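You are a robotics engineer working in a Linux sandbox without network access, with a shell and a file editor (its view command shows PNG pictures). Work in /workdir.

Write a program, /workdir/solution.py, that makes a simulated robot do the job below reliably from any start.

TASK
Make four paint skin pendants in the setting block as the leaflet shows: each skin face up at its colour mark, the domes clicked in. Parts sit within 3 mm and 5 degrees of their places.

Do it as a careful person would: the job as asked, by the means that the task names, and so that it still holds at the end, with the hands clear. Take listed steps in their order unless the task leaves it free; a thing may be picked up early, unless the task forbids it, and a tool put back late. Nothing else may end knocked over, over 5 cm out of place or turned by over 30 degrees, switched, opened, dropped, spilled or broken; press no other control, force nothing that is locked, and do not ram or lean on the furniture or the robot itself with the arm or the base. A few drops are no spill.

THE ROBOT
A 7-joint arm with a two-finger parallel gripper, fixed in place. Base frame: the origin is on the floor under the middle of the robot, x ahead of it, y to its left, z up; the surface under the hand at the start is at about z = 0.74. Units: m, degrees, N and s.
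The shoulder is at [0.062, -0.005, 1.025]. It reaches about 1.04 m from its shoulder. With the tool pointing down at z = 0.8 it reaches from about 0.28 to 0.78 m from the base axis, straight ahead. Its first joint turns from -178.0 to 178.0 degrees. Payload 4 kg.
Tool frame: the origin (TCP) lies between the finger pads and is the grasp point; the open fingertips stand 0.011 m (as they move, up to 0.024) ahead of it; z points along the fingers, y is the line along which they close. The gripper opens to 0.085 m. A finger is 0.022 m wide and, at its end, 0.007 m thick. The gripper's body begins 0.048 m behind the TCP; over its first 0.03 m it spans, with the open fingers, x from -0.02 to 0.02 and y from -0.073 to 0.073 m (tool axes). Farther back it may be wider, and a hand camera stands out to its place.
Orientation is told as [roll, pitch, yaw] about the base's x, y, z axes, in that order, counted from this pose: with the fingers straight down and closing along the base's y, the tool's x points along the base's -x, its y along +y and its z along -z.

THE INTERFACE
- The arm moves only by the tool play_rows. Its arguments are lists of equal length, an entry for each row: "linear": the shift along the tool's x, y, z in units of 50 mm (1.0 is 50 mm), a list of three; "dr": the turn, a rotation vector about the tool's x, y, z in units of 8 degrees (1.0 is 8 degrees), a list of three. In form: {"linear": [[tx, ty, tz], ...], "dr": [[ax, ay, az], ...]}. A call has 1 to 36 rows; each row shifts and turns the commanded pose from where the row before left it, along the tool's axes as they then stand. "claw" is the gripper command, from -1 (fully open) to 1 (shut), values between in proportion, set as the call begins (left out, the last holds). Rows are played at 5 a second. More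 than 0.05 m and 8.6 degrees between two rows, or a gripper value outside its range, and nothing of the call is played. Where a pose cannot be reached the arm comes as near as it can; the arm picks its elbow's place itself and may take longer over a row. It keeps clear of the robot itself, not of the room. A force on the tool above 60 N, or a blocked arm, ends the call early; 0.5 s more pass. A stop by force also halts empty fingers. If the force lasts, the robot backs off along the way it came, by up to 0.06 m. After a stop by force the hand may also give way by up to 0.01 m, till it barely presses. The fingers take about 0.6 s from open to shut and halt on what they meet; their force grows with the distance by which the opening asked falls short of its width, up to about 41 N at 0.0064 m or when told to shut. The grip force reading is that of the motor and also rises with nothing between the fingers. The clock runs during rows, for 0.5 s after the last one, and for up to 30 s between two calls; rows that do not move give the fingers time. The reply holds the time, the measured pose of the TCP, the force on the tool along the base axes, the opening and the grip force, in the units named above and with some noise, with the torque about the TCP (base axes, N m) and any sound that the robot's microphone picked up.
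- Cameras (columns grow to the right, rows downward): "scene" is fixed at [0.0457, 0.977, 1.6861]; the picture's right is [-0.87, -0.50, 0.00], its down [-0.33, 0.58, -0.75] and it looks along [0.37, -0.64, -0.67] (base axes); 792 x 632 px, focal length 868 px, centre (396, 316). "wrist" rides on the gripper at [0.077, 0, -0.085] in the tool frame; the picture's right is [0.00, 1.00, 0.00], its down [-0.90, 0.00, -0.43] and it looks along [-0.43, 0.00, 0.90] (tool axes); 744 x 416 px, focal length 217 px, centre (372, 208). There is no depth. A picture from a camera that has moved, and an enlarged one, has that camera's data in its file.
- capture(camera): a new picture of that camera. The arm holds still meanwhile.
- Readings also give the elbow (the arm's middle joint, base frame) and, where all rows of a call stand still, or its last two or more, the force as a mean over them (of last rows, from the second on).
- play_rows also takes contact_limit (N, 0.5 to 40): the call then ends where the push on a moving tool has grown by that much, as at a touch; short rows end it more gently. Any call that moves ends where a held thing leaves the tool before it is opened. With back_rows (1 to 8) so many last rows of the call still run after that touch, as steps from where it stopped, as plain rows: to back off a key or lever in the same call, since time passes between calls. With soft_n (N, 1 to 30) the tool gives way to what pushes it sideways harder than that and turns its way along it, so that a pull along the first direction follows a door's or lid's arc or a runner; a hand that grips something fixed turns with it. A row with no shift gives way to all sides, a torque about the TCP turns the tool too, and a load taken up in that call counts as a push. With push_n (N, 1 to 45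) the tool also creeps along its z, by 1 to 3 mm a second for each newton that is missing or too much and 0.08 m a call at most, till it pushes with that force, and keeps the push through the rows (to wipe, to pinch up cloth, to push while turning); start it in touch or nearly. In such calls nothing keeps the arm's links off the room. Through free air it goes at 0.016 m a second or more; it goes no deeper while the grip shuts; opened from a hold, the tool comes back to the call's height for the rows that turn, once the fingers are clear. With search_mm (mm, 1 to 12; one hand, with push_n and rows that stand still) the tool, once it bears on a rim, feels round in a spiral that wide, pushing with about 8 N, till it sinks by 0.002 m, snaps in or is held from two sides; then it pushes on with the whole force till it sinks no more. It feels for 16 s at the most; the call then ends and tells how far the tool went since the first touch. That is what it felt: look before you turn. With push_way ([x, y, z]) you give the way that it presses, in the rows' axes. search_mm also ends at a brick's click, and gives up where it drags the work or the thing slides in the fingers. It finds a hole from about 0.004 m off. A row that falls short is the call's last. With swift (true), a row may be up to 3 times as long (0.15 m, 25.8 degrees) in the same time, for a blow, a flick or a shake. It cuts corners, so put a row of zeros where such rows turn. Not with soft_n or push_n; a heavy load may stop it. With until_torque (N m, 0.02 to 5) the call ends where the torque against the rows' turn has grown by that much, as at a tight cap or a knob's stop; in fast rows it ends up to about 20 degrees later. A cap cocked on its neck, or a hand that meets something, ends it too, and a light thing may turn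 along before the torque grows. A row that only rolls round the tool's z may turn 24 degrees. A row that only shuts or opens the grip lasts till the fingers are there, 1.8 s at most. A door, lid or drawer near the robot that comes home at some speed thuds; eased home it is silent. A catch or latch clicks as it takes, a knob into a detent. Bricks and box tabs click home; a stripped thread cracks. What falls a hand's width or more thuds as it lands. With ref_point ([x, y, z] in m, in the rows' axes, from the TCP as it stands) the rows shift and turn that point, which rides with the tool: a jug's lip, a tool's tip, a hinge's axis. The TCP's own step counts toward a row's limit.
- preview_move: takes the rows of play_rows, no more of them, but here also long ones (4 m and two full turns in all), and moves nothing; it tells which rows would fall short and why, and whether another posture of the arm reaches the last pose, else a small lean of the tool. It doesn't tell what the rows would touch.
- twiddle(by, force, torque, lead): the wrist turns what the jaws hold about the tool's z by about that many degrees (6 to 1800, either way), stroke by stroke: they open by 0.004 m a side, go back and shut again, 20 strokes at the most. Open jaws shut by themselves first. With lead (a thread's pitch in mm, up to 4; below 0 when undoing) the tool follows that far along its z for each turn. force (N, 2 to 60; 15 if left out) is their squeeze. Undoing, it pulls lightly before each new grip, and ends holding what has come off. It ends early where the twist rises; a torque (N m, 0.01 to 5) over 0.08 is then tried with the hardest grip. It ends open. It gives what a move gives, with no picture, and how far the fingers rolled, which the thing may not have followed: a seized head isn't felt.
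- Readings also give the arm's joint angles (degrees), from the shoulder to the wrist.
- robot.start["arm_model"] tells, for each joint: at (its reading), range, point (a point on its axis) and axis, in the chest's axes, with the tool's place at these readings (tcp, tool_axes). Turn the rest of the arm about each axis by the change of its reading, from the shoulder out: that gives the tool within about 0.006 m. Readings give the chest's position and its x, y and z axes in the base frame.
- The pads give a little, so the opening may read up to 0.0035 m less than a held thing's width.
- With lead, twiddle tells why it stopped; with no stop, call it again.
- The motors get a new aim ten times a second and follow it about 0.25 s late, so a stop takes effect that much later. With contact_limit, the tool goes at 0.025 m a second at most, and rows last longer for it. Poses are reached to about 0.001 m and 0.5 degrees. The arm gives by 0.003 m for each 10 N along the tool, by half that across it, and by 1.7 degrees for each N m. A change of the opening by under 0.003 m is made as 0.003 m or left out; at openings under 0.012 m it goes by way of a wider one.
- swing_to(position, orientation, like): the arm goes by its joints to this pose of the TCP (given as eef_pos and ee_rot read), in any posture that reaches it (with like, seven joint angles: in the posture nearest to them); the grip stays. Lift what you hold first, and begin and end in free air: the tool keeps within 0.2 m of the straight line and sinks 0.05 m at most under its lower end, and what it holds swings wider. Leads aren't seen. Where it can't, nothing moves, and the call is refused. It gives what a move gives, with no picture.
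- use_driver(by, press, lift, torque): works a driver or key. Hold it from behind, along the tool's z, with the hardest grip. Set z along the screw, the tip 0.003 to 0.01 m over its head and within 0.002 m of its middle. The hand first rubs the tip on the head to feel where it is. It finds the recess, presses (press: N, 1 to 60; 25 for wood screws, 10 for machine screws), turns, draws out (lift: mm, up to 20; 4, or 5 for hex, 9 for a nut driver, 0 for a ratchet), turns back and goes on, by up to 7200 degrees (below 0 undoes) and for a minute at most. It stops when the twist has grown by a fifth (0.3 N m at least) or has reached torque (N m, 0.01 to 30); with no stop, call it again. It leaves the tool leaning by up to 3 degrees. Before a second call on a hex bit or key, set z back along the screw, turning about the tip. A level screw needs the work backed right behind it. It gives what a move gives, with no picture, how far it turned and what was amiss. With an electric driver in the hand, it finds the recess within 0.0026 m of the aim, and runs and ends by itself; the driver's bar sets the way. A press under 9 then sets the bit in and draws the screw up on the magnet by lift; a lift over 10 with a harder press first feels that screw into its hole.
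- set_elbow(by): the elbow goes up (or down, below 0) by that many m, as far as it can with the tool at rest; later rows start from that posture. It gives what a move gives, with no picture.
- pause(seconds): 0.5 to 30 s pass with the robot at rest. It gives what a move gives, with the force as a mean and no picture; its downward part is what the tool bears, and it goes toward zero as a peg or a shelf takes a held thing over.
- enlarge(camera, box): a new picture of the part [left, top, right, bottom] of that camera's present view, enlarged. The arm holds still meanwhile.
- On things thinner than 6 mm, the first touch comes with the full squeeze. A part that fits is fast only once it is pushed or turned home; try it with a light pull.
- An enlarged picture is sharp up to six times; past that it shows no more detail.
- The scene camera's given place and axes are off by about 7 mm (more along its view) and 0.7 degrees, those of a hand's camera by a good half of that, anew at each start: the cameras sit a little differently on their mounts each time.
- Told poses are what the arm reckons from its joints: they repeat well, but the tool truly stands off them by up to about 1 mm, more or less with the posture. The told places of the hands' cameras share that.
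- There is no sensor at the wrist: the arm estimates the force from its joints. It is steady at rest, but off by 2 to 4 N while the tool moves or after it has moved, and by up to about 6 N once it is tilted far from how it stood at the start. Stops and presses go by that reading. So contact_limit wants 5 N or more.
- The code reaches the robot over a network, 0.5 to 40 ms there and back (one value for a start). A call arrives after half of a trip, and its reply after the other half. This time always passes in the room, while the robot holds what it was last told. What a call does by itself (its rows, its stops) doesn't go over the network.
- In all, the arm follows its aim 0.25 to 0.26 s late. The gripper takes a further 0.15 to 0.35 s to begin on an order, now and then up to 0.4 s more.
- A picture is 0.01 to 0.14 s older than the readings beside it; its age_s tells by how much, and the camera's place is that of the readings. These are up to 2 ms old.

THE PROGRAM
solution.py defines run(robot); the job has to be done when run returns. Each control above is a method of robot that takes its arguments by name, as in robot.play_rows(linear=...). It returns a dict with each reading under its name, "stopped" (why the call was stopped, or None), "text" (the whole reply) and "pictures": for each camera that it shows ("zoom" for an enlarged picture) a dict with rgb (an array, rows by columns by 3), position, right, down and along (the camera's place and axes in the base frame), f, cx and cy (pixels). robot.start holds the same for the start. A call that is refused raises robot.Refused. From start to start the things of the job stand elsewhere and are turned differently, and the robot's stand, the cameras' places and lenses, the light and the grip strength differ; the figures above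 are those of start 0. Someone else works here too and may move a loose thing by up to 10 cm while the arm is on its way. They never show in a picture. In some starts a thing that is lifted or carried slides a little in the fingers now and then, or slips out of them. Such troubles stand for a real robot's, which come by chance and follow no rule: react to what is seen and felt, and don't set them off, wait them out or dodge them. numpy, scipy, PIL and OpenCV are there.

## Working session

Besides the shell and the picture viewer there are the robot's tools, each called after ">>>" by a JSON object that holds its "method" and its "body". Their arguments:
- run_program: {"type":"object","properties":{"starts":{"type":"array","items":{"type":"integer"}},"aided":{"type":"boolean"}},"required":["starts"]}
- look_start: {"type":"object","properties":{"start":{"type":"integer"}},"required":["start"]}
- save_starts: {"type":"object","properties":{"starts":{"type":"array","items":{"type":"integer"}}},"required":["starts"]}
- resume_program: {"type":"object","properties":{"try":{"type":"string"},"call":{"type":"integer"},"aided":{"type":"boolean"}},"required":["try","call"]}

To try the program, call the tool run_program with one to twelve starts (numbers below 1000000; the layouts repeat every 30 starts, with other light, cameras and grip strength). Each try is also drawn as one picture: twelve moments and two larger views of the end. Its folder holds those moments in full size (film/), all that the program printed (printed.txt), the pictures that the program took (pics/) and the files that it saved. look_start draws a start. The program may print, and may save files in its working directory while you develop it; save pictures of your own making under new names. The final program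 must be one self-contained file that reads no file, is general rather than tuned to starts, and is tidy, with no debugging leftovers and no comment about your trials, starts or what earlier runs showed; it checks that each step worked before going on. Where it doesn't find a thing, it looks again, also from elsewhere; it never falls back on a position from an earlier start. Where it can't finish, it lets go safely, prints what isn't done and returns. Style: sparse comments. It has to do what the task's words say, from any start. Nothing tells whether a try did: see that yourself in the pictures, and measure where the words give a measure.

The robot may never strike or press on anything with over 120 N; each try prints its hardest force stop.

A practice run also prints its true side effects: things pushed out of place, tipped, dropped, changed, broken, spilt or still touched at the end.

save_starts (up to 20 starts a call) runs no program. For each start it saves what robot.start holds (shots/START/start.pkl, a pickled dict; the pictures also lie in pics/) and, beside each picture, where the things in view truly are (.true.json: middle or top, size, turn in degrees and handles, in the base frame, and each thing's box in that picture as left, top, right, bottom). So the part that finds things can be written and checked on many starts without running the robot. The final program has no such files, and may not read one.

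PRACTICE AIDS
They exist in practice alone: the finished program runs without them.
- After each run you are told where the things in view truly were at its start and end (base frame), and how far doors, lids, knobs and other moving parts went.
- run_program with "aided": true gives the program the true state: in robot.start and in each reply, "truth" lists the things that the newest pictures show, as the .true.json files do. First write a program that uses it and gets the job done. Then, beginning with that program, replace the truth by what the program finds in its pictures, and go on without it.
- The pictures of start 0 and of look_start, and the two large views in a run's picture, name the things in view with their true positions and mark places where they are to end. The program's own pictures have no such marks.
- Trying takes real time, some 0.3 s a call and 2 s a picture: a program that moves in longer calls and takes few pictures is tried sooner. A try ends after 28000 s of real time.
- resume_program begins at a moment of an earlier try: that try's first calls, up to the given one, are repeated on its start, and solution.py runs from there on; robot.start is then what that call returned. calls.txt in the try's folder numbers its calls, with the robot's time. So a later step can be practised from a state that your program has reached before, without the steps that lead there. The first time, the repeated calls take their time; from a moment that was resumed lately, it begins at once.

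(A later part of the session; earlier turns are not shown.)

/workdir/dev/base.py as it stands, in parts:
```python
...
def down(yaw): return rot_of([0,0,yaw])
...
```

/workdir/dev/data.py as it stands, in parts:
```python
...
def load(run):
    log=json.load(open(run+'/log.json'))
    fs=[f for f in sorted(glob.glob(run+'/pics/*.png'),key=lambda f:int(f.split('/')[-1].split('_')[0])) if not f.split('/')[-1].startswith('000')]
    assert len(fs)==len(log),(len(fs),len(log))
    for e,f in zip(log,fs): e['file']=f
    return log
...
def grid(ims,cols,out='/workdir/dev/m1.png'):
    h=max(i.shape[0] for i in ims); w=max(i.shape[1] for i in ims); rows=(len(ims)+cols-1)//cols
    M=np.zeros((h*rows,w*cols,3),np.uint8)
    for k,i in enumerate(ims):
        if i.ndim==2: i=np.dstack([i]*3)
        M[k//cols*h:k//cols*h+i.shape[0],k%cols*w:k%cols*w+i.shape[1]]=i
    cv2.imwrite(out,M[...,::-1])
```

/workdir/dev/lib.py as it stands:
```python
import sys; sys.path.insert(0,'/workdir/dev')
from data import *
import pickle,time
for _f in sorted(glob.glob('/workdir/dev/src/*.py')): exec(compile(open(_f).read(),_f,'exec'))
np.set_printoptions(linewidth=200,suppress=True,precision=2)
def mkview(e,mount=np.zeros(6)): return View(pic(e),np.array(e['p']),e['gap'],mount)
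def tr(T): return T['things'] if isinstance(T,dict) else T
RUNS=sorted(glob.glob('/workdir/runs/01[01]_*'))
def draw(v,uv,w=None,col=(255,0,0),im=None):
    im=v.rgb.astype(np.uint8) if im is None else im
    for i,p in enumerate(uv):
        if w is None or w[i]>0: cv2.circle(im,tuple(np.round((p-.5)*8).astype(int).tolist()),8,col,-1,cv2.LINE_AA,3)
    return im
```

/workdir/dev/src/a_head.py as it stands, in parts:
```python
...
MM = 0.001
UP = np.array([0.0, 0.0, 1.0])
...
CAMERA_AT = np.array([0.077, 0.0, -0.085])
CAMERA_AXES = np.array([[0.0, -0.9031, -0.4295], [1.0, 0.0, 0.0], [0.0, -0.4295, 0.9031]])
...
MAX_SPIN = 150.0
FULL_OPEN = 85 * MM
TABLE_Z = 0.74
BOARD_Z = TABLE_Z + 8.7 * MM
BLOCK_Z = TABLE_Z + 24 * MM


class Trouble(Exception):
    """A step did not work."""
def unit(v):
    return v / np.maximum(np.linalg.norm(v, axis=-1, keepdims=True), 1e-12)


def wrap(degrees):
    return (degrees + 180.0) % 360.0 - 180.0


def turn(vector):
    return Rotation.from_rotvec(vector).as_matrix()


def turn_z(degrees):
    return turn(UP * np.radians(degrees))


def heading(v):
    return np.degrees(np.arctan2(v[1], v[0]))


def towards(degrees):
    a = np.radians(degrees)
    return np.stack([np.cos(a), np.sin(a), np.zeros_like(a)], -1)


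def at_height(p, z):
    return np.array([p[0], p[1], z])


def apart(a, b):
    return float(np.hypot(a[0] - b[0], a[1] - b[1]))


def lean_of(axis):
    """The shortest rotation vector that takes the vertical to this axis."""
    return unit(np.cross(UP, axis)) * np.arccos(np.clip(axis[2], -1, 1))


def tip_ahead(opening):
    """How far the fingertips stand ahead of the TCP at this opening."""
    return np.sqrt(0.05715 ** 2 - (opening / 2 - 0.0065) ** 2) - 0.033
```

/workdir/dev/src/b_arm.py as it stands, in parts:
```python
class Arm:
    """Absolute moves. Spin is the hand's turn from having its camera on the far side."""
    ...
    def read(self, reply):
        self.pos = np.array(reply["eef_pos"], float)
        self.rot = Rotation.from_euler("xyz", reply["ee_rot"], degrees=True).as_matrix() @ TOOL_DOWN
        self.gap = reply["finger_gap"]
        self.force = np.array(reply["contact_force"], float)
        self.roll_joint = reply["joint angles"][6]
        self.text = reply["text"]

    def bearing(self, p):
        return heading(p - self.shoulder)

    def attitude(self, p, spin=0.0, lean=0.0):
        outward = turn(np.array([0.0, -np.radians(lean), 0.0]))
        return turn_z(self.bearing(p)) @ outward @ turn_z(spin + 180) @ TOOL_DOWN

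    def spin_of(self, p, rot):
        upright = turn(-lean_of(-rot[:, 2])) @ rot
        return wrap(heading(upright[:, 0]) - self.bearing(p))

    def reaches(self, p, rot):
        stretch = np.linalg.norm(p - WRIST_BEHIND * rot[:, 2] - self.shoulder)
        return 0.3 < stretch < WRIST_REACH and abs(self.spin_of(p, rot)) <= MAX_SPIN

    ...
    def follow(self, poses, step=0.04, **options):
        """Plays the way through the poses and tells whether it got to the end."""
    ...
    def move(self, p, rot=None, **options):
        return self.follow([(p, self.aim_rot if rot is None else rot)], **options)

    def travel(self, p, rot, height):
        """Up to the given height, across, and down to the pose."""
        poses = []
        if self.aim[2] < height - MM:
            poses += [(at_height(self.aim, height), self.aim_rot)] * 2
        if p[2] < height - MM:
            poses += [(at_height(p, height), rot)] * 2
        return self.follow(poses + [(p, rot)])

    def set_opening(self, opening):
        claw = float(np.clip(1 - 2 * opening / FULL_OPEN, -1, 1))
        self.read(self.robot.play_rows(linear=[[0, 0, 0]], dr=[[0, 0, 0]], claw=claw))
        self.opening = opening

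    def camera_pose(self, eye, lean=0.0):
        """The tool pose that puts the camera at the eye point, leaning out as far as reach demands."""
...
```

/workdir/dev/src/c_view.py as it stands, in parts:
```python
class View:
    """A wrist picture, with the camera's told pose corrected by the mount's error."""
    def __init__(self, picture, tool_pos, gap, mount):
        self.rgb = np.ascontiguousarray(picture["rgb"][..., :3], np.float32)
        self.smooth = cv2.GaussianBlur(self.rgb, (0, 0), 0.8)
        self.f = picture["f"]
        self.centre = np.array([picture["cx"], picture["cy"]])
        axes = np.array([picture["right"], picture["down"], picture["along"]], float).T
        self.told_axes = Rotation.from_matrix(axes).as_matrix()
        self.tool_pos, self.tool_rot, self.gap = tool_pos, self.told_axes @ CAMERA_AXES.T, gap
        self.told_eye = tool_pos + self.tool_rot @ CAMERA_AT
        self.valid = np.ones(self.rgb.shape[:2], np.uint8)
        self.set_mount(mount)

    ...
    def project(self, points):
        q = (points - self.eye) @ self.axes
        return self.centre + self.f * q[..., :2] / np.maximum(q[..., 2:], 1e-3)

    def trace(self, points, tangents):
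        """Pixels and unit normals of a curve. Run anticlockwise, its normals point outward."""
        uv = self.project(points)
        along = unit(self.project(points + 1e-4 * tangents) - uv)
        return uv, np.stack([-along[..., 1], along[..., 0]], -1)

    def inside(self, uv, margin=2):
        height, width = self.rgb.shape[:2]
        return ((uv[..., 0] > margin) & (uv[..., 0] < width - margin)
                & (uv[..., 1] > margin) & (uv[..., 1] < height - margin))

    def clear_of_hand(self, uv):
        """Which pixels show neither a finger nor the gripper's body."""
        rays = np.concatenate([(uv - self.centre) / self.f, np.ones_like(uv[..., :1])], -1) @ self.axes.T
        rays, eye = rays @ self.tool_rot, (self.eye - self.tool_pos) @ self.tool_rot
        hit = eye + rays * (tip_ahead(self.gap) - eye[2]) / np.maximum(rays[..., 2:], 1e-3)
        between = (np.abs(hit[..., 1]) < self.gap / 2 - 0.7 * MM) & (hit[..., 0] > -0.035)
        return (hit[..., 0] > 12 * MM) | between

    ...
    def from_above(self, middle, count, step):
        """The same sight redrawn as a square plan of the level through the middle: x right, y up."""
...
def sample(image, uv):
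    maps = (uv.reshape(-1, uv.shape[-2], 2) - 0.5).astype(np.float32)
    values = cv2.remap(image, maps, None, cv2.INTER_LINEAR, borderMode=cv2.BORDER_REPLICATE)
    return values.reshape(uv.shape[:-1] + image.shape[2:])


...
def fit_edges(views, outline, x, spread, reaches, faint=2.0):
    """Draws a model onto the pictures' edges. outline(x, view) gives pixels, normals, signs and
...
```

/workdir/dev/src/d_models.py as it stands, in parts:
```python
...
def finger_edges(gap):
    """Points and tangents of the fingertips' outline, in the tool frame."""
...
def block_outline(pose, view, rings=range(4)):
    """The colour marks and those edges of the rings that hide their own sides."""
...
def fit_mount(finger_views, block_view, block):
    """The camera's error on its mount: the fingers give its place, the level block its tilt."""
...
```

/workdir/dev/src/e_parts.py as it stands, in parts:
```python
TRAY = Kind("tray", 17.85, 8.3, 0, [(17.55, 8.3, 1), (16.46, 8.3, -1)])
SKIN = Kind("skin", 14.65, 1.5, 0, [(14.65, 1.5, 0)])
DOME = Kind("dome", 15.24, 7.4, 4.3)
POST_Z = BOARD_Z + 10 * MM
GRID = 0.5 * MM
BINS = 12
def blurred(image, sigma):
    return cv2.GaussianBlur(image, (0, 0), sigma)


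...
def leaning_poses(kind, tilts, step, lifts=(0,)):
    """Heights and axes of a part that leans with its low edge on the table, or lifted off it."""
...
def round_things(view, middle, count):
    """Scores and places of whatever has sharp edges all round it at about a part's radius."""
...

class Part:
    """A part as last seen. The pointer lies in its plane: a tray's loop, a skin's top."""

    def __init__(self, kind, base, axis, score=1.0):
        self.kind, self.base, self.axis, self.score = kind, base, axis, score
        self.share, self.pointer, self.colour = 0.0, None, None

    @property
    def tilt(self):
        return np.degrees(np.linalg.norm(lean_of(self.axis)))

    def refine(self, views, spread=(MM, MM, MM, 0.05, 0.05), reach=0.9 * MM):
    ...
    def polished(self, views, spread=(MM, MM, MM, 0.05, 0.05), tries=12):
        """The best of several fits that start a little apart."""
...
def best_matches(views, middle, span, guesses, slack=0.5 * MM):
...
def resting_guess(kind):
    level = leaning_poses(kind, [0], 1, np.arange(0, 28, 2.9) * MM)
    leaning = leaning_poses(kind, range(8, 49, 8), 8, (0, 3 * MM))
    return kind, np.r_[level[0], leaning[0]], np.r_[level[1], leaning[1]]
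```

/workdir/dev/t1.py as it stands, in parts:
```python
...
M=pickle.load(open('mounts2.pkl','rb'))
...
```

View /workdir/dev/m1.png

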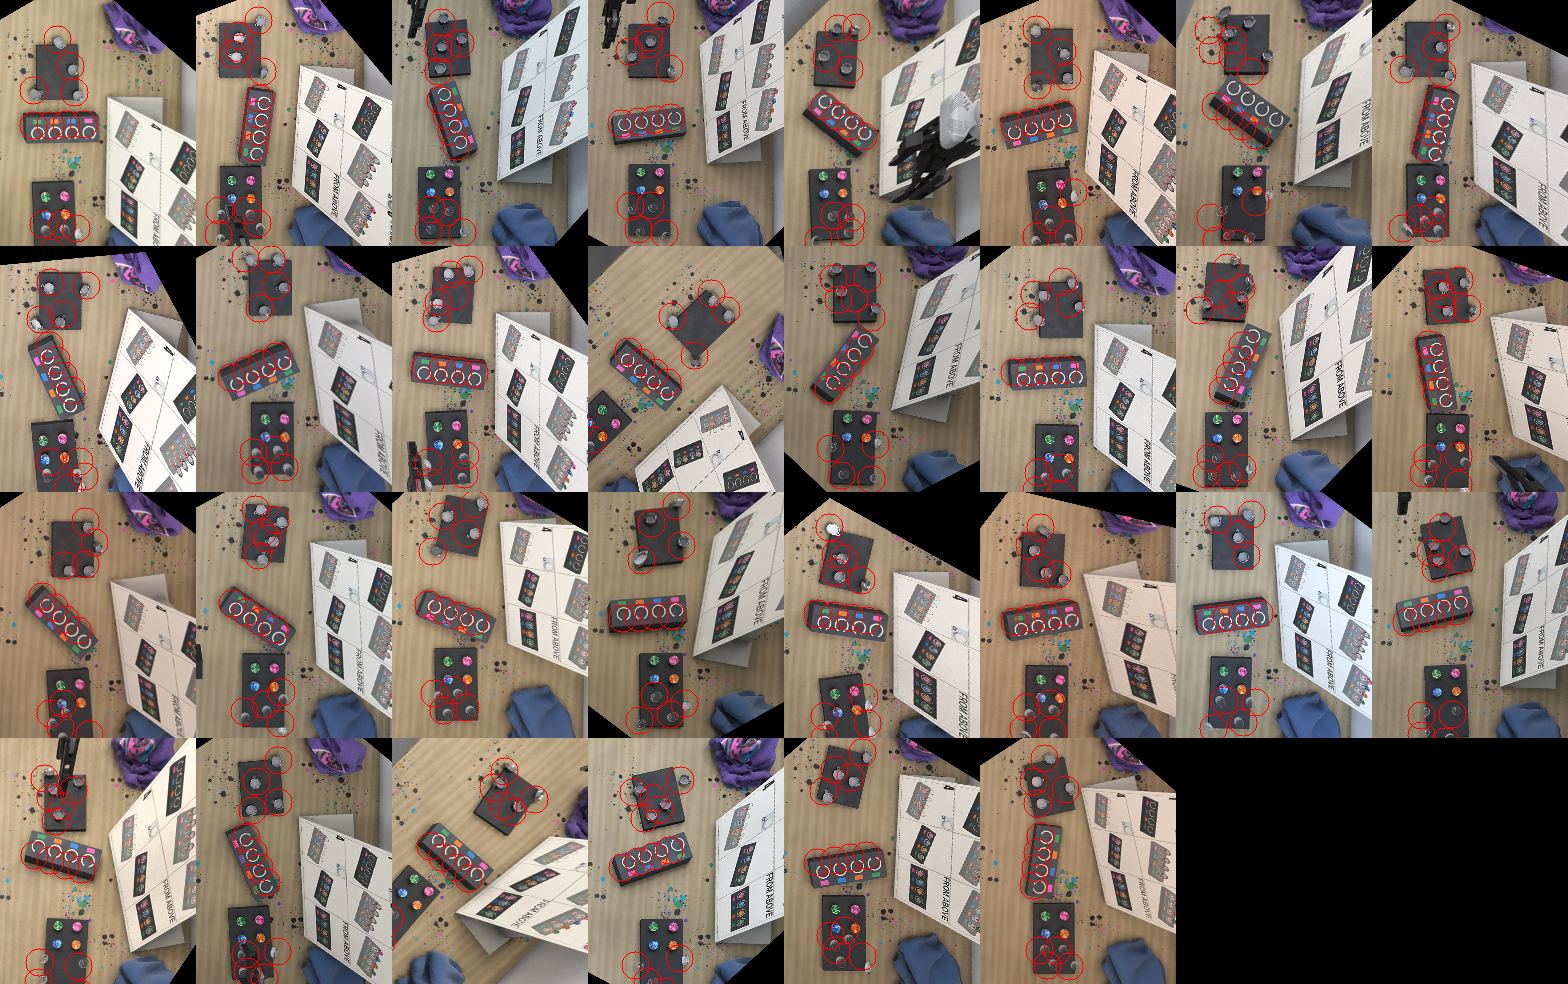

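```bash
cd /workdir/dev; cat > t14.py <<'E'
from t1 import *
ims=[]
for run in RUNS[:4]:
    L=load(run); v=mkview(L[0])
    plan=v.from_above(at_height(v.eye,BLOCK_Z),700,2*MM)
    bright = plan.rgb.max(2); usual = np.median(bright[plan.valid > 0]); print(usual)
    ims.append((plan.rgb*plan.valid[...,None]).astype(np.uint8)[50:-50,130:-130])
grid(ims,4)
E
python t14.py
```

```text
108.088684
109.439575
131.01633
134.4609
```

View /workdir/dev/m1.png

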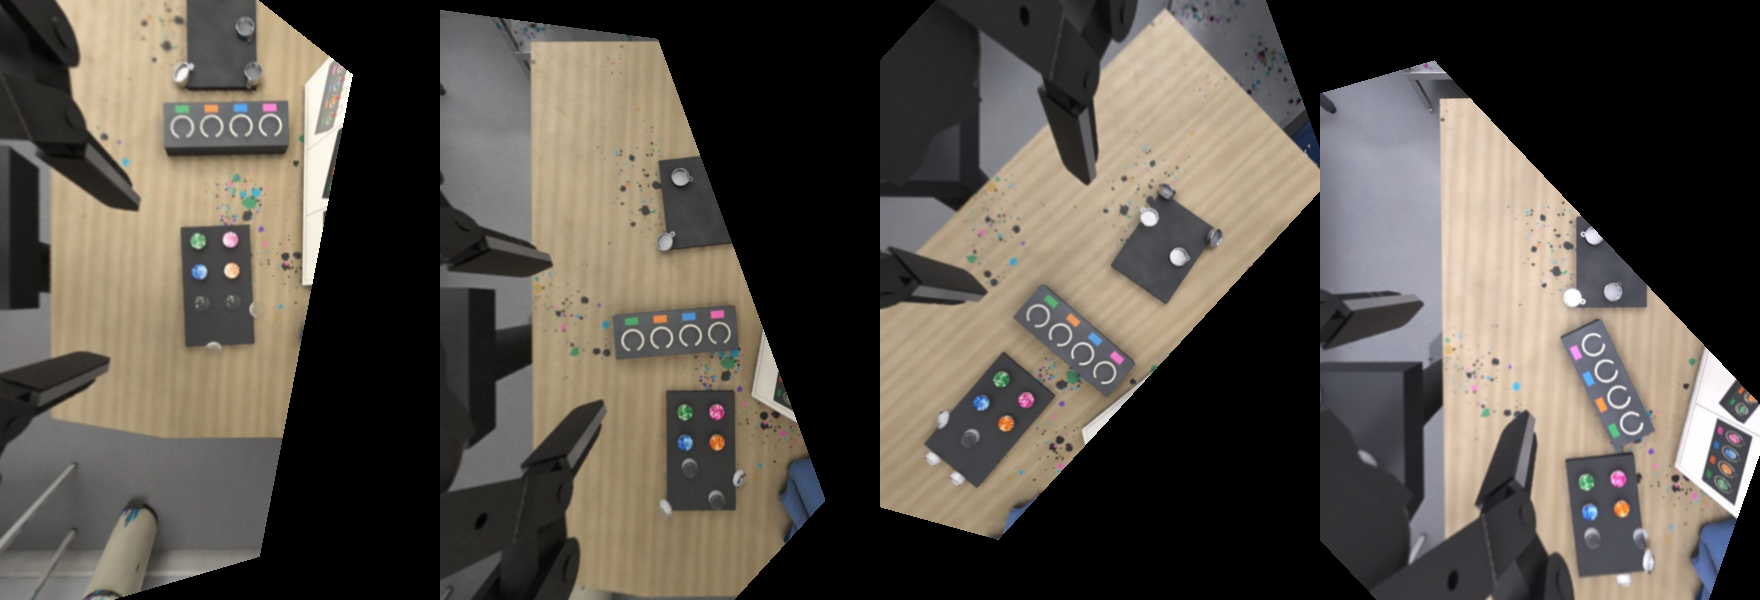

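```bash
cd /workdir/dev; cat > src/f_table.py <<'E'


def chroma(rgb):
    """Colour as a complex number: its angle is the hue, its size the saturation."""
    return rgb @ np.exp(2j * np.pi * np.arange(3) / 3) / (rgb.max(-1) + 15)


def disc(diameter):
    return cv2.getStructuringElement(cv2.MORPH_ELLIPSE, (diameter, diameter))


class Overview:
    """A wide picture as a plan of the table, with colours told against that of the bare top."""
    COUNT, STEP = 700, 2 * MM

    def __init__(self, view, height):
        self.plan = view.from_above(at_height(view.eye, height), self.COUNT, self.STEP)
        rows, columns = np.mgrid[:self.COUNT, :self.COUNT] + 0.5
        offsets = self.STEP * np.dstack([columns - self.COUNT / 2, self.COUNT / 2 - rows, 0 * rows])
        self.points = at_height(view.eye, height) + offsets
        self.seen = (self.plan.valid > 0) & self.plan.clear_of_hand(np.dstack([columns, rows]))
        rgb = self.plan.rgb
        near = rgb[self.seen & (np.linalg.norm(offsets, axis=2) < 0.3)]
        self.top_colour = np.median(near[near[:, 0] > np.percentile(near[:, 0], 35)], axis=0)
        self.shade = rgb / self.top_colour
        self.dark = np.clip((0.8 - self.shade[..., 0]) / 0.15, 0, 1)

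    def read(self, image, points):
        level = points * (1, 1, 0) + self.points[0, 0, 2] * UP
        return sample(image.astype(np.float32), self.plan.project(level))

    def block_guesses(self):
        """Poses at which four colour marks lie in a row on a dark block, best first."""
        vivid = np.minimum(np.ptp(self.plan.rgb, axis=2) / self.top_colour.max(), 0.6) * self.seen
        spots = blurred(vivid, 2.5) * blurred(self.dark, 8)
        spots = self.points[(spots == ndimage.maximum_filter(spots, 13)) & (spots > 0.08)]
        marks = np.array([(x + dx, MARK_Y, 0) for x in NEST_X for dx in (-5 * MM, 5 * MM)])
        bare = np.array([(x, y, 0) for x in np.arange(-2, 3) * NEST_PITCH for y in (MARK_Y, -12 * MM, 33 * MM)])
        guesses = []
        for a in spots:
            for b in spots[np.abs(np.linalg.norm(spots - a, axis=1) - 3 * NEST_PITCH) < 12 * MM]:
                rot = turn_z(heading(b - a))
                origin = (a + b) / 2 - rot[:, 1] * MARK_Y
                colourful = np.sort(self.read(vivid, origin + marks @ rot.T))[:4].mean()
                black = self.read(self.dark * np.clip(1.5 - 4 * vivid, 0, 1), origin + bare @ rot.T).mean()
                guesses.append((colourful * black ** 3, np.r_[origin, heading(b - a)]))
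        guesses.sort(key=lambda guess: -guess[0])
        self.scores=[g[0] for g in guesses[:3]]
        return [pose for score, pose in guesses[:3] if score > 0.05]

    def boards(self, block):
        dark = (self.shade[..., 0] < 0.65) & (np.abs(chroma(self.plan.rgb)) < 0.25) & self.seen
        dark &= block.outside(self.points) > 6 * MM
        labels, count = ndimage.label(cv2.morphologyEx(dark.astype(np.uint8), cv2.MORPH_OPEN, disc(7)))
        areas = np.bincount(labels.ravel()) * self.STEP ** 2
        boards = []
        for label in np.nonzero((areas > 0.012) & (areas < 0.05))[0]:
            points = self.points[ndimage.binary_fill_holes(labels == label)]
            board = max((slab_round(points, yaw, self.STEP) for yaw in np.arange(0, 90.0)),
                        key=lambda slab: 2 * (slab.outside(points) < 0).sum() - slab.size.prod() / self.STEP ** 2)
            if board.size.min() > 0.11 and board.size.max() < 0.3:
                boards.append(board)
        return boards

    def overhang(self, slabs):
        """A map of the distance beyond the free top, which ends at the leaflet, a cloth or the edge."""
        level = self.shade.mean(2)
        free = (np.ptp(self.shade, axis=2) < 0.22 * level) & (np.abs(level - 0.9) < 0.4) & self.seen
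        free = cv2.morphologyEx(free.astype(np.uint8), cv2.MORPH_OPEN, disc(5))
        for slab in slabs:
            free |= slab.outside(self.points) < 10 * MM
        free = cv2.morphologyEx(free, cv2.MORPH_CLOSE, disc(31))
        return cv2.distanceTransform(1 - free, cv2.DIST_L2, 5) * self.STEP


class Slab:
    """A rectangle on the table with a level top: a board or the block."""

    def __init__(self, centre, yaw, size):
        self.centre, self.yaw, self.size = centre, yaw, np.asarray(size)

    def outside(self, points):
        """How far the points lie outside of it; below 0 within."""
        return (np.abs(((points - self.centre) @ turn_z(self.yaw))[..., :2]) - self.size / 2).max(-1)


def slab_round(points, yaw, step):
    """The board of this yaw round the points, without their narrow spurs."""
    ends = []
    for values in (points @ turn_z(yaw))[:, :2].T:
        counts, edges = np.histogram(values, np.arange(values.min() - step, values.max() + 2 * step, step))
        counts = ndimage.uniform_filter1d(counts, 3)
        wide = np.nonzero(counts > 0.35 * counts.max())[0]
        ends.append((edges[wide[0]], edges[wide[-1] + 1]))
    return Slab(turn_z(yaw) @ np.r_[np.mean(ends, 1), BOARD_Z], yaw, np.ptp(ends, axis=1))
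E
cat > t13.py <<'E'
from t1 import *
ims=[]
for run in RUNS:
    L=load(run); T=tr(L[1]['truth']); b=[t for t in T if 'block' in t['name']][0]
    v=mkview(L[0]); t0=time.time(); O=Overview(v,BLOCK_Z); G=O.block_guesses()
    v=mkview(L[1],M[run]); blk=Slab(at_height(b['centre'],BLOCK_Z),b['yaw'],BLOCK_SIZE); t1=time.time()
    tb=Overview(v,BOARD_Z-2*MM); B=tb.boards(blk); oh=tb.overhang(B+[blk])
    if G: print(run[-2:],np.array(O.scores),(G[0][:2]-b['centre'][:2])*1e3,'%.1f'%wrap(G[0][3]-b['yaw']),'%.1fs %.1fs'%(t1-t0,time.time()-t1),end=' | ')
    for s in B:
        t=min([t for t in T if 'board' in t['name']],key=lambda t:apart(t['centre'],s.centre))
        print((s.centre-t['centre'])[:2]*1e3,'%.0f'%((s.yaw-t['yaw']+45)%90-45),s.size*1e3,end=' ')
    print()
    im=tb.plan.rgb*tb.plan.valid[...,None]; im[oh>0]=im[oh>0]*.6+(100,0,0)
    for s in B: im[np.abs(s.outside(tb.points))<.0012]=(0,255,0)
    ims.append(im.astype(np.uint8)[70:-70,150:-170])
grid(ims,5)
E
python t13.py
```

```text
t0 [0.5  0.08 0.08] [-4.63 -1.04] -0.3 0.2s 0.3s | [-0.37 -2.01] 0 [144. 194.] [2.11 2.96] 0 [142. 254.] 
19 [0.54 0.2  0.1 ] [ 1.86 -1.51] 0.7 0.1s 0.3s | [-1.81 -5.08] 0 [146. 192.] [ 0.32 -0.37] -1 [256. 148.] 
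26 [0.53 0.08 0.06] [-1.07  0.2 ] -0.7 0.1s 0.4s | [-4.76 -0.43] 0 [192. 146.] [-0.08  2.62] 0 [254. 146.] 
38 [0.47 0.1  0.04] [7.   6.88] 0.3 0.1s 0.3s | [ 0.97 -2.99] 0 [146. 192.] [3.72 1.44] 1 [148. 254.] 
42 [0.48 0.12 0.09] [-2.26 -7.29] 0.6 0.1s 0.4s | [-1.36 -4.7 ] -1 [140. 190.] [-0.92  2.2 ] 0 [254. 146.] 
[ 1.96 -0.9 ] 0 [194. 146.] [0.01 2.67] -1 [146. 254.] 
53 [0.05 0.04 0.03] [  67.46 -328.36] -88.5 0.1s 0.3s | [-6.9  -4.51] 0 [132. 190.] [-1.49  2.25] 0 [148. 254.] 
54 [0.52 0.07 0.06] [ 2.01 -0.3 ] -0.4 0.1s 0.3s | [-1.5  -2.62] 0 [142. 188.] 
57 [0.05 0.02 0.01] [ 313.73 -386.86] -151.6 0.1s 0.3s | [ 0.52 -0.4 ] 0 [146. 194.] [0.76 2.57] 1 [146. 256.] 
```

View /workdir/dev/m1.png

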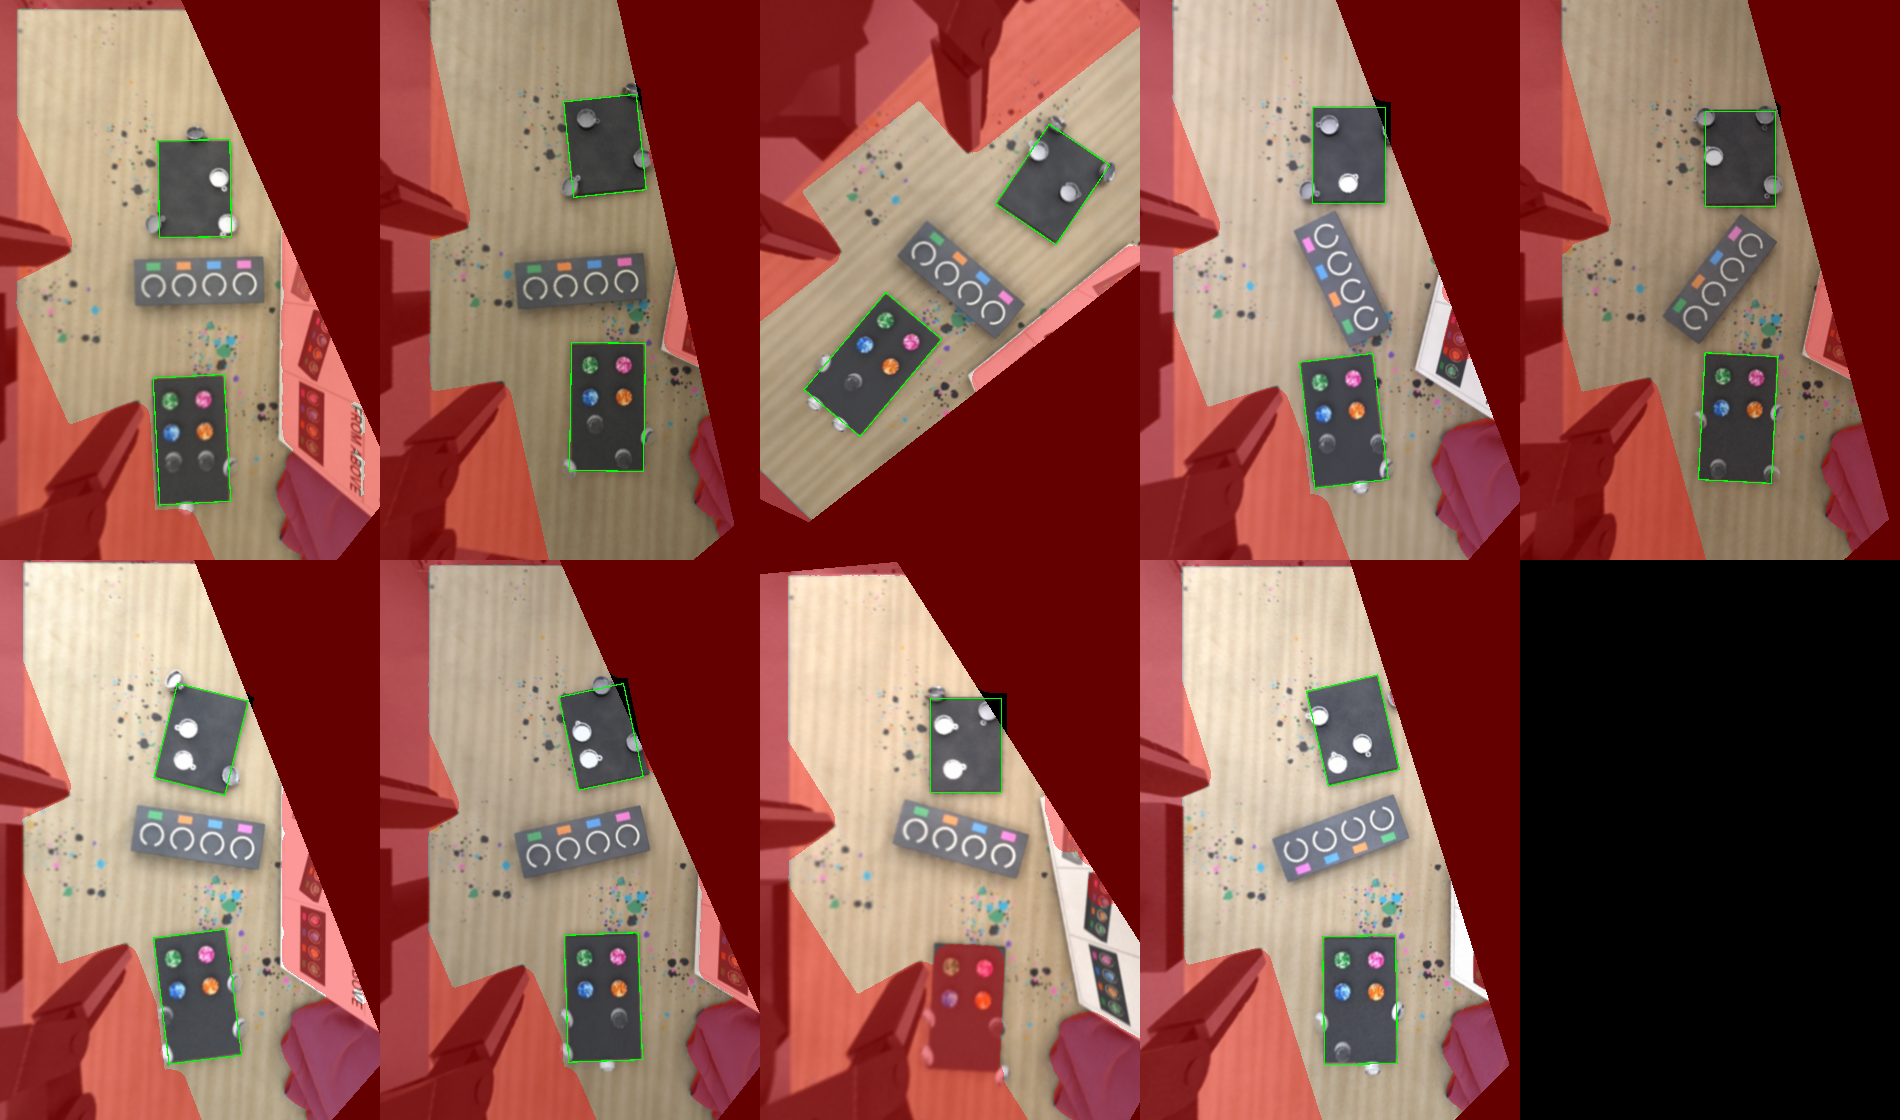

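```bash
cd /workdir/dev; python - <<'E'
s=open('src/f_table.py').read()
a=s.index('class Overview:'); b=s.index('    def block_guesses')
s=s[:a]+'''class Overview:
    """Wide pictures as one plan of the table, with colours told against that of the bare top."""
    COUNT, STEP = 700, 2 * MM

    def __init__(self, views, middle):
        rows, columns = np.mgrid[:self.COUNT, :self.COUNT] + 0.5
        self.middle = middle
        self.points = middle + self.STEP * np.dstack([columns - self.COUNT / 2, self.COUNT / 2 - rows, 0 * rows])
        self.rgb, nearest = np.zeros(self.points.shape, np.float32), np.full(rows.shape, np.inf)
        for view in views:
            plan = view.from_above(middle, self.COUNT, self.STEP)
            distance = np.linalg.norm((self.points - view.eye)[..., :2], axis=2)
            better = (plan.valid > 0) & plan.clear_of_hand(np.dstack([columns, rows])) & (distance < nearest)
            self.rgb[better], nearest[better] = plan.rgb[better], distance[better]
        self.seen = np.isfinite(nearest)
        near = self.rgb[nearest < 0.3]
        self.top_colour = np.median(near[near[:, 0] >= np.percentile(near[:, 0], 35)], axis=0) + 1
        self.shade = self.rgb / self.top_colour
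        self.dark = np.clip((0.8 - self.shade[..., 0]) / 0.15, 0, 1) * self.seen

    def read(self, image, points):
        return sample(image, self.COUNT / 2 + (points - self.middle)[..., :2] * (1, -1) / self.STEP)

'''+s[b:]
s=s.replace("self.plan.rgb","self.rgb").replace("self.top_colour.max(), 0.6) * self.seen","self.top_colour.max(), 0.6)")
s=s.replace("        self.scores=[g[0] for g in guesses[:3]]\n","").replace("guesses[:3] if score > 0.05","guesses[:2] if score > 0.17")
s=s.replace("self.read(self.dark * np.clip(1.5 - 4 * vivid, 0, 1), origin","self.read(grey, origin").replace("        spots = blurred(vivid, 2.5)","        grey = self.dark * np.clip(1.5 - 4 * vivid, 0, 1)\n        spots = blurred(vivid, 2.5)")
s=s.replace("< 0.22 * level) & (np.abs(level - 0.9) < 0.4) & self.seen","< 0.13 * level) & (np.abs(level - 0.9) < 0.4)")
s=s.replace("        free = cv2.morphologyEx(free, cv2.MORPH_CLOSE","        free |= np.linalg.norm(self.points[..., :2], axis=2) < NEAR_ZONE\n        free = cv2.morphologyEx(free, cv2.MORPH_CLOSE")
s=s.replace("labels, count = ndimage.label(cv2.morphologyEx(dark.astype(np.uint8), cv2.MORPH_OPEN, disc(7)))","labels = ndimage.label(cv2.morphologyEx(dark.astype(np.uint8), cv2.MORPH_OPEN, disc(7)))[0]")
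open('src/f_table.py','w').write(s)

s=open('src/a_head.py').read()
s=s.replace("BLOCK_Z = TABLE_Z + 24 * MM\n","BLOCK_Z = TABLE_Z + 24 * MM\nTRAVEL_Z = TABLE_Z + 0.085\nNEAR_ZONE = 0.55\n")
s=s.replace('''def lean_of(axis):''','''def ring_round(p, radius):
    """Points that frame a thing of this radius."""
    ring = p + radius * towards(np.arange(0, 360, 30.0))
    return np.vstack([ring, ring + 10 * MM * UP])


def lean_of(axis):''')
s=s.replace('''def tip_ahead(''','''def tilt_of(axis):
    return np.degrees(np.arccos(np.clip(axis[2], -1, 1)))


def tip_ahead(''')
open('src/a_head.py','w').write(s)

s=open('src/b_arm.py').read()
s=s.replace('''        self.text = reply["text"]
''','''        self.text = reply["text"]
        self.rested = False

    def rest(self):
        if not self.rested:
            self.read(self.robot.pause(seconds=0.5))
            self.rested = True
''')
s=s.replace("def travel(self, p, rot, height):","def travel(self, p, rot, height=TRAVEL_Z):")
s=s.replace('''    def set_opening(''','''    def line_up(self, p, rot):
        """Moves till the tool stands over the point as exactly as it can."""
        offset = np.zeros(3)
        for _ in range(4):
            if not self.move(p + offset, rot, step=0.015):
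                return False
            self.rest()
            if apart(self.pos, p) < 0.35 * MM:
                break
            offset += 0.5 * (p - self.pos) * (1, 1, 0)
        return True

    def feel(self, way, limit=6.0, step=MM):
        """Goes that way till it touches something, and tells whether it did."""
        return not self.move(self.aim + way, step=step, contact_limit=limit)

    def set_opening(''')
open('src/b_arm.py','w').write(s)

s=open('src/e_parts.py').read()
s=s.replace('''        self.share, self.pointer, self.colour = 0.0, None, None

    @property
    def tilt(self):
        return np.degrees(np.linalg.norm(lean_of(self.axis)))
''','''        self.share, self.pointer, self.colour = 0.0, None, 0j

    def moved(self, rot, shift):
        part = copy.copy(self)
        part.base, part.axis = rot @ self.base + shift, rot @ self.axis
        part.pointer = None if self.pointer is None else rot @ self.pointer
        return part

    def top(self):
        return self.base[2] + self.kind.height + self.kind.radius * np.hypot(*self.axis[:2])

    def read_face(self, views):
        """Finds a tray's loop or a skin's colour."""
        if self.kind is TRAY:
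            self.pointer = find_loop(self, views)
        if self.kind is SKIN:
            self.colour = max((face_colour(view, self.base, self.axis) for view in views), key=abs)
        return self
''')
s=s.replace('''class Part:''','''def face_colour(view, centre, axis, radius=11 * MM):
    spread = np.vstack([r * towards(np.arange(0, 360, 12.0)) for r in np.linspace(0.3, 1, 6) * radius])
    return chroma(sample(view.smooth, view.project(centre + spread @ turn(lean_of(axis)).T)).mean(0))


def find_loop(tray, views):
    """The direction of a tray's loop, or None where it does not show."""
    upright = turn(lean_of(tray.axis))
    angles = np.tile(np.arange(0, 360, 15.0), 2)
    radii = np.repeat(LOOP_RADII, len(angles) // 2)[:, None]

    def outline(x, view):
        local = LOOP_AT * towards(x)[..., None, :] + radii * towards(angles) + LOOP_Z * UP
        eye = (view.eye - tray.base) @ upright
        over_rim = local + (eye - local) * (TRAY.wall - LOOP_Z) / max(eye[2] - LOOP_Z, MM)
        clear = np.minimum(*(np.linalg.norm(p[..., :2], axis=-1) for p in (local, over_rim))) > 18.5 * MM
        uv, normal = view.trace(tray.base + local @ upright.T, towards(angles + 90) @ upright.T)
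        return uv, normal, np.zeros(len(angles)), 1.0 * (clear & view.clear_of_hand(uv) & view.inside(uv))

    ways, score, count = np.arange(0, 360.0), 0, 12
    for view in views:
        uv, normal, _, weight = outline(ways, view)
        across = 0.4 * MM * view.f / np.linalg.norm(tray.base - view.eye) * normal
        step = np.abs(sample(view.smooth, uv + across) - sample(view.smooth, uv - across)).max(-1)
        score, count = score + (weight * step / (step + 15)).sum(1), count + weight.sum(1)
    x, share = fit_edges(views, lambda x, view: outline(x[0], view), [ways[(score / count).argmax()]], [2], (6, 4, 3))
    return upright @ towards(x[0]) if (score / count).max() > 0.25 else None


class Part:''')
s=s.replace("POST_Z = BOARD_Z + 10 * MM\n","LOOP_AT, LOOP_Z, LOOP_RADII = 21.43 * MM, 1.8 * MM, (5.04 * MM, 2.7 * MM)\n")
s+='''

def guess_near(part, rises, tilts):
    """Poses of the part that are raised and tipped by so much from where it is thought to be."""
    leans = leaning_poses(part.kind, tilts, 6)[1] @ turn(lean_of(part.axis)).T
    return part.kind, part.base[2] + np.repeat(rises, len(leans)), np.tile(leans, (len(rises), 1))
'''
open('src/e_parts.py','w').write(s)
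E
cat > src/g_eyes.py <<'E'


class Eyes:
    """The wrist camera."""

    def __init__(self, arm):
        picture = arm.robot.start["pictures"]["wrist"]
        self.arm, self.f = arm, picture["f"]
        self.centre, self.size = np.array([picture["cx"], picture["cy"]]), np.array(picture["rgb"].shape[1::-1])
        self.mount = np.zeros(6)

    def stand(self, eye, lean=0.0):
        pose = self.arm.camera_pose(eye, lean)
        return pose is not None and self.arm.travel(*pose)

    def wide(self):
        self.arm.rest()
        picture = self.arm.robot.capture(camera="wrist")["pictures"]["wrist"]
        return View(picture, self.arm.pos, self.arm.gap, self.mount)

    def look(self, points):
        """An enlarged picture that frames the points."""
        arm = self.arm
        arm.rest()
        local = ((points - arm.pos) @ arm.rot - CAMERA_AT - self.mount[:3]) @ CAMERA_AXES @ turn(self.mount[3:])
        uv = self.centre + self.f * local[:, :2] / np.maximum(local[:, 2:], MM)
        low, high = np.clip(uv.min(0), 0, self.size), np.clip(uv.max(0), 0, self.size)
        size = self.size * max(((high - low) / self.size).max(), 1 / 6)
        corner = np.clip((low + high - size) / 2, 0, self.size - size)
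        box = np.round(np.r_[corner, corner + size]).astype(int).tolist()
        return View(arm.robot.enlarge(camera="wrist", box=box)["pictures"]["zoom"], arm.pos, arm.gap, self.mount)

    def overhead(self, bearing, radius=0.58):
        self.stand(at_height(self.arm.shoulder + radius * towards(bearing), TABLE_Z + 0.39), 16)
        return self.wide()

    def finger_views(self, bearing):
        """Pictures of the fingertips against the table, at two openings."""
        arm = self.arm
        p = at_height(arm.shoulder + 0.45 * towards(bearing), TABLE_Z + 0.12)
        arm.travel(p, arm.attitude(p))
        views = []
        for opening in (40 * MM, FULL_OPEN):
            arm.set_opening(opening)
            frame = finger_edges(opening + 20 * MM)[0]
            views.insert(0, self.look(arm.pos + np.vstack([frame + (15 * MM, 0, 0), frame - (15 * MM, 0, 0)]) @ arm.rot.T))
        return views

    def identify(self, spot):
        """What lies at this spot, from three sides; None if nothing does."""
        outward = towards(self.arm.bearing(spot))
        spot, views = at_height(spot, TABLE_Z + 16 * MM), []
        for out, side in ((0.03, 0), (-0.03, 0.08), (-0.03, -0.08)):
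            self.stand(at_height(spot, TABLE_Z + 0.185) + out * outward + side * np.cross(UP, outward))
            views.append(self.look(ring_round(spot - 8 * MM * UP, 31 * MM)))
            if len(views) == 1:
                found = [p for _, p in round_things(views[0], spot, 160) if apart(p, spot) < 18 * MM]
                if not found:
                    return None
                spot = min(found, key=lambda p: apart(p, spot))
        parts = best_matches(views, spot, 12 * MM, [resting_guess(kind) for kind in (TRAY, SKIN, DOME)])
        best = max(part.score for part in parts)
        parts = [part.polished(views) for part in parts if part.score > max(0.25, 0.8 * best)]
        best = max(parts, key=lambda part: part.score * part.share, default=None)
        return best.read_face(views) if best and best.share > 0.55 else None

    def find_again(self, part, span, rises=(0,), tilts=(0,), view=None):
        """The part's pose from one picture, near where it is thought to be; None if it is not there."""
        view = view or self.look(ring_round(part.base, part.kind.radius + span + 6 * MM))
        middle = part.base + part.kind.wall * UP
        seen = best_matches([view], middle, span, [guess_near(part, rises, tilts)], 0.3 * MM)[0]
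        spread = [MM, MM, MM if len(rises) > 1 else 0.1 * MM] + [0.04 if len(tilts) > 1 else 0.005] * 2
        seen = seen.polished([view], spread)
        seen.pointer, seen.colour = part.pointer, part.colour
        if seen.kind is TRAY:
            seen.read_face([view])
        return seen if seen.score > 0.25 and seen.share > 0.55 else None
E
cat > src/h_bench.py <<'E'


class Bench:
    """What is known of the things on the table, and the search for them."""

    def __init__(self, eyes):
        self.eyes, self.arm = eyes, eyes.arm
        self.block, self.boards, self.hues = None, [], None
        self.parts, self.spots, self.posts = [], [], []
        self.map = self.overhangs = None
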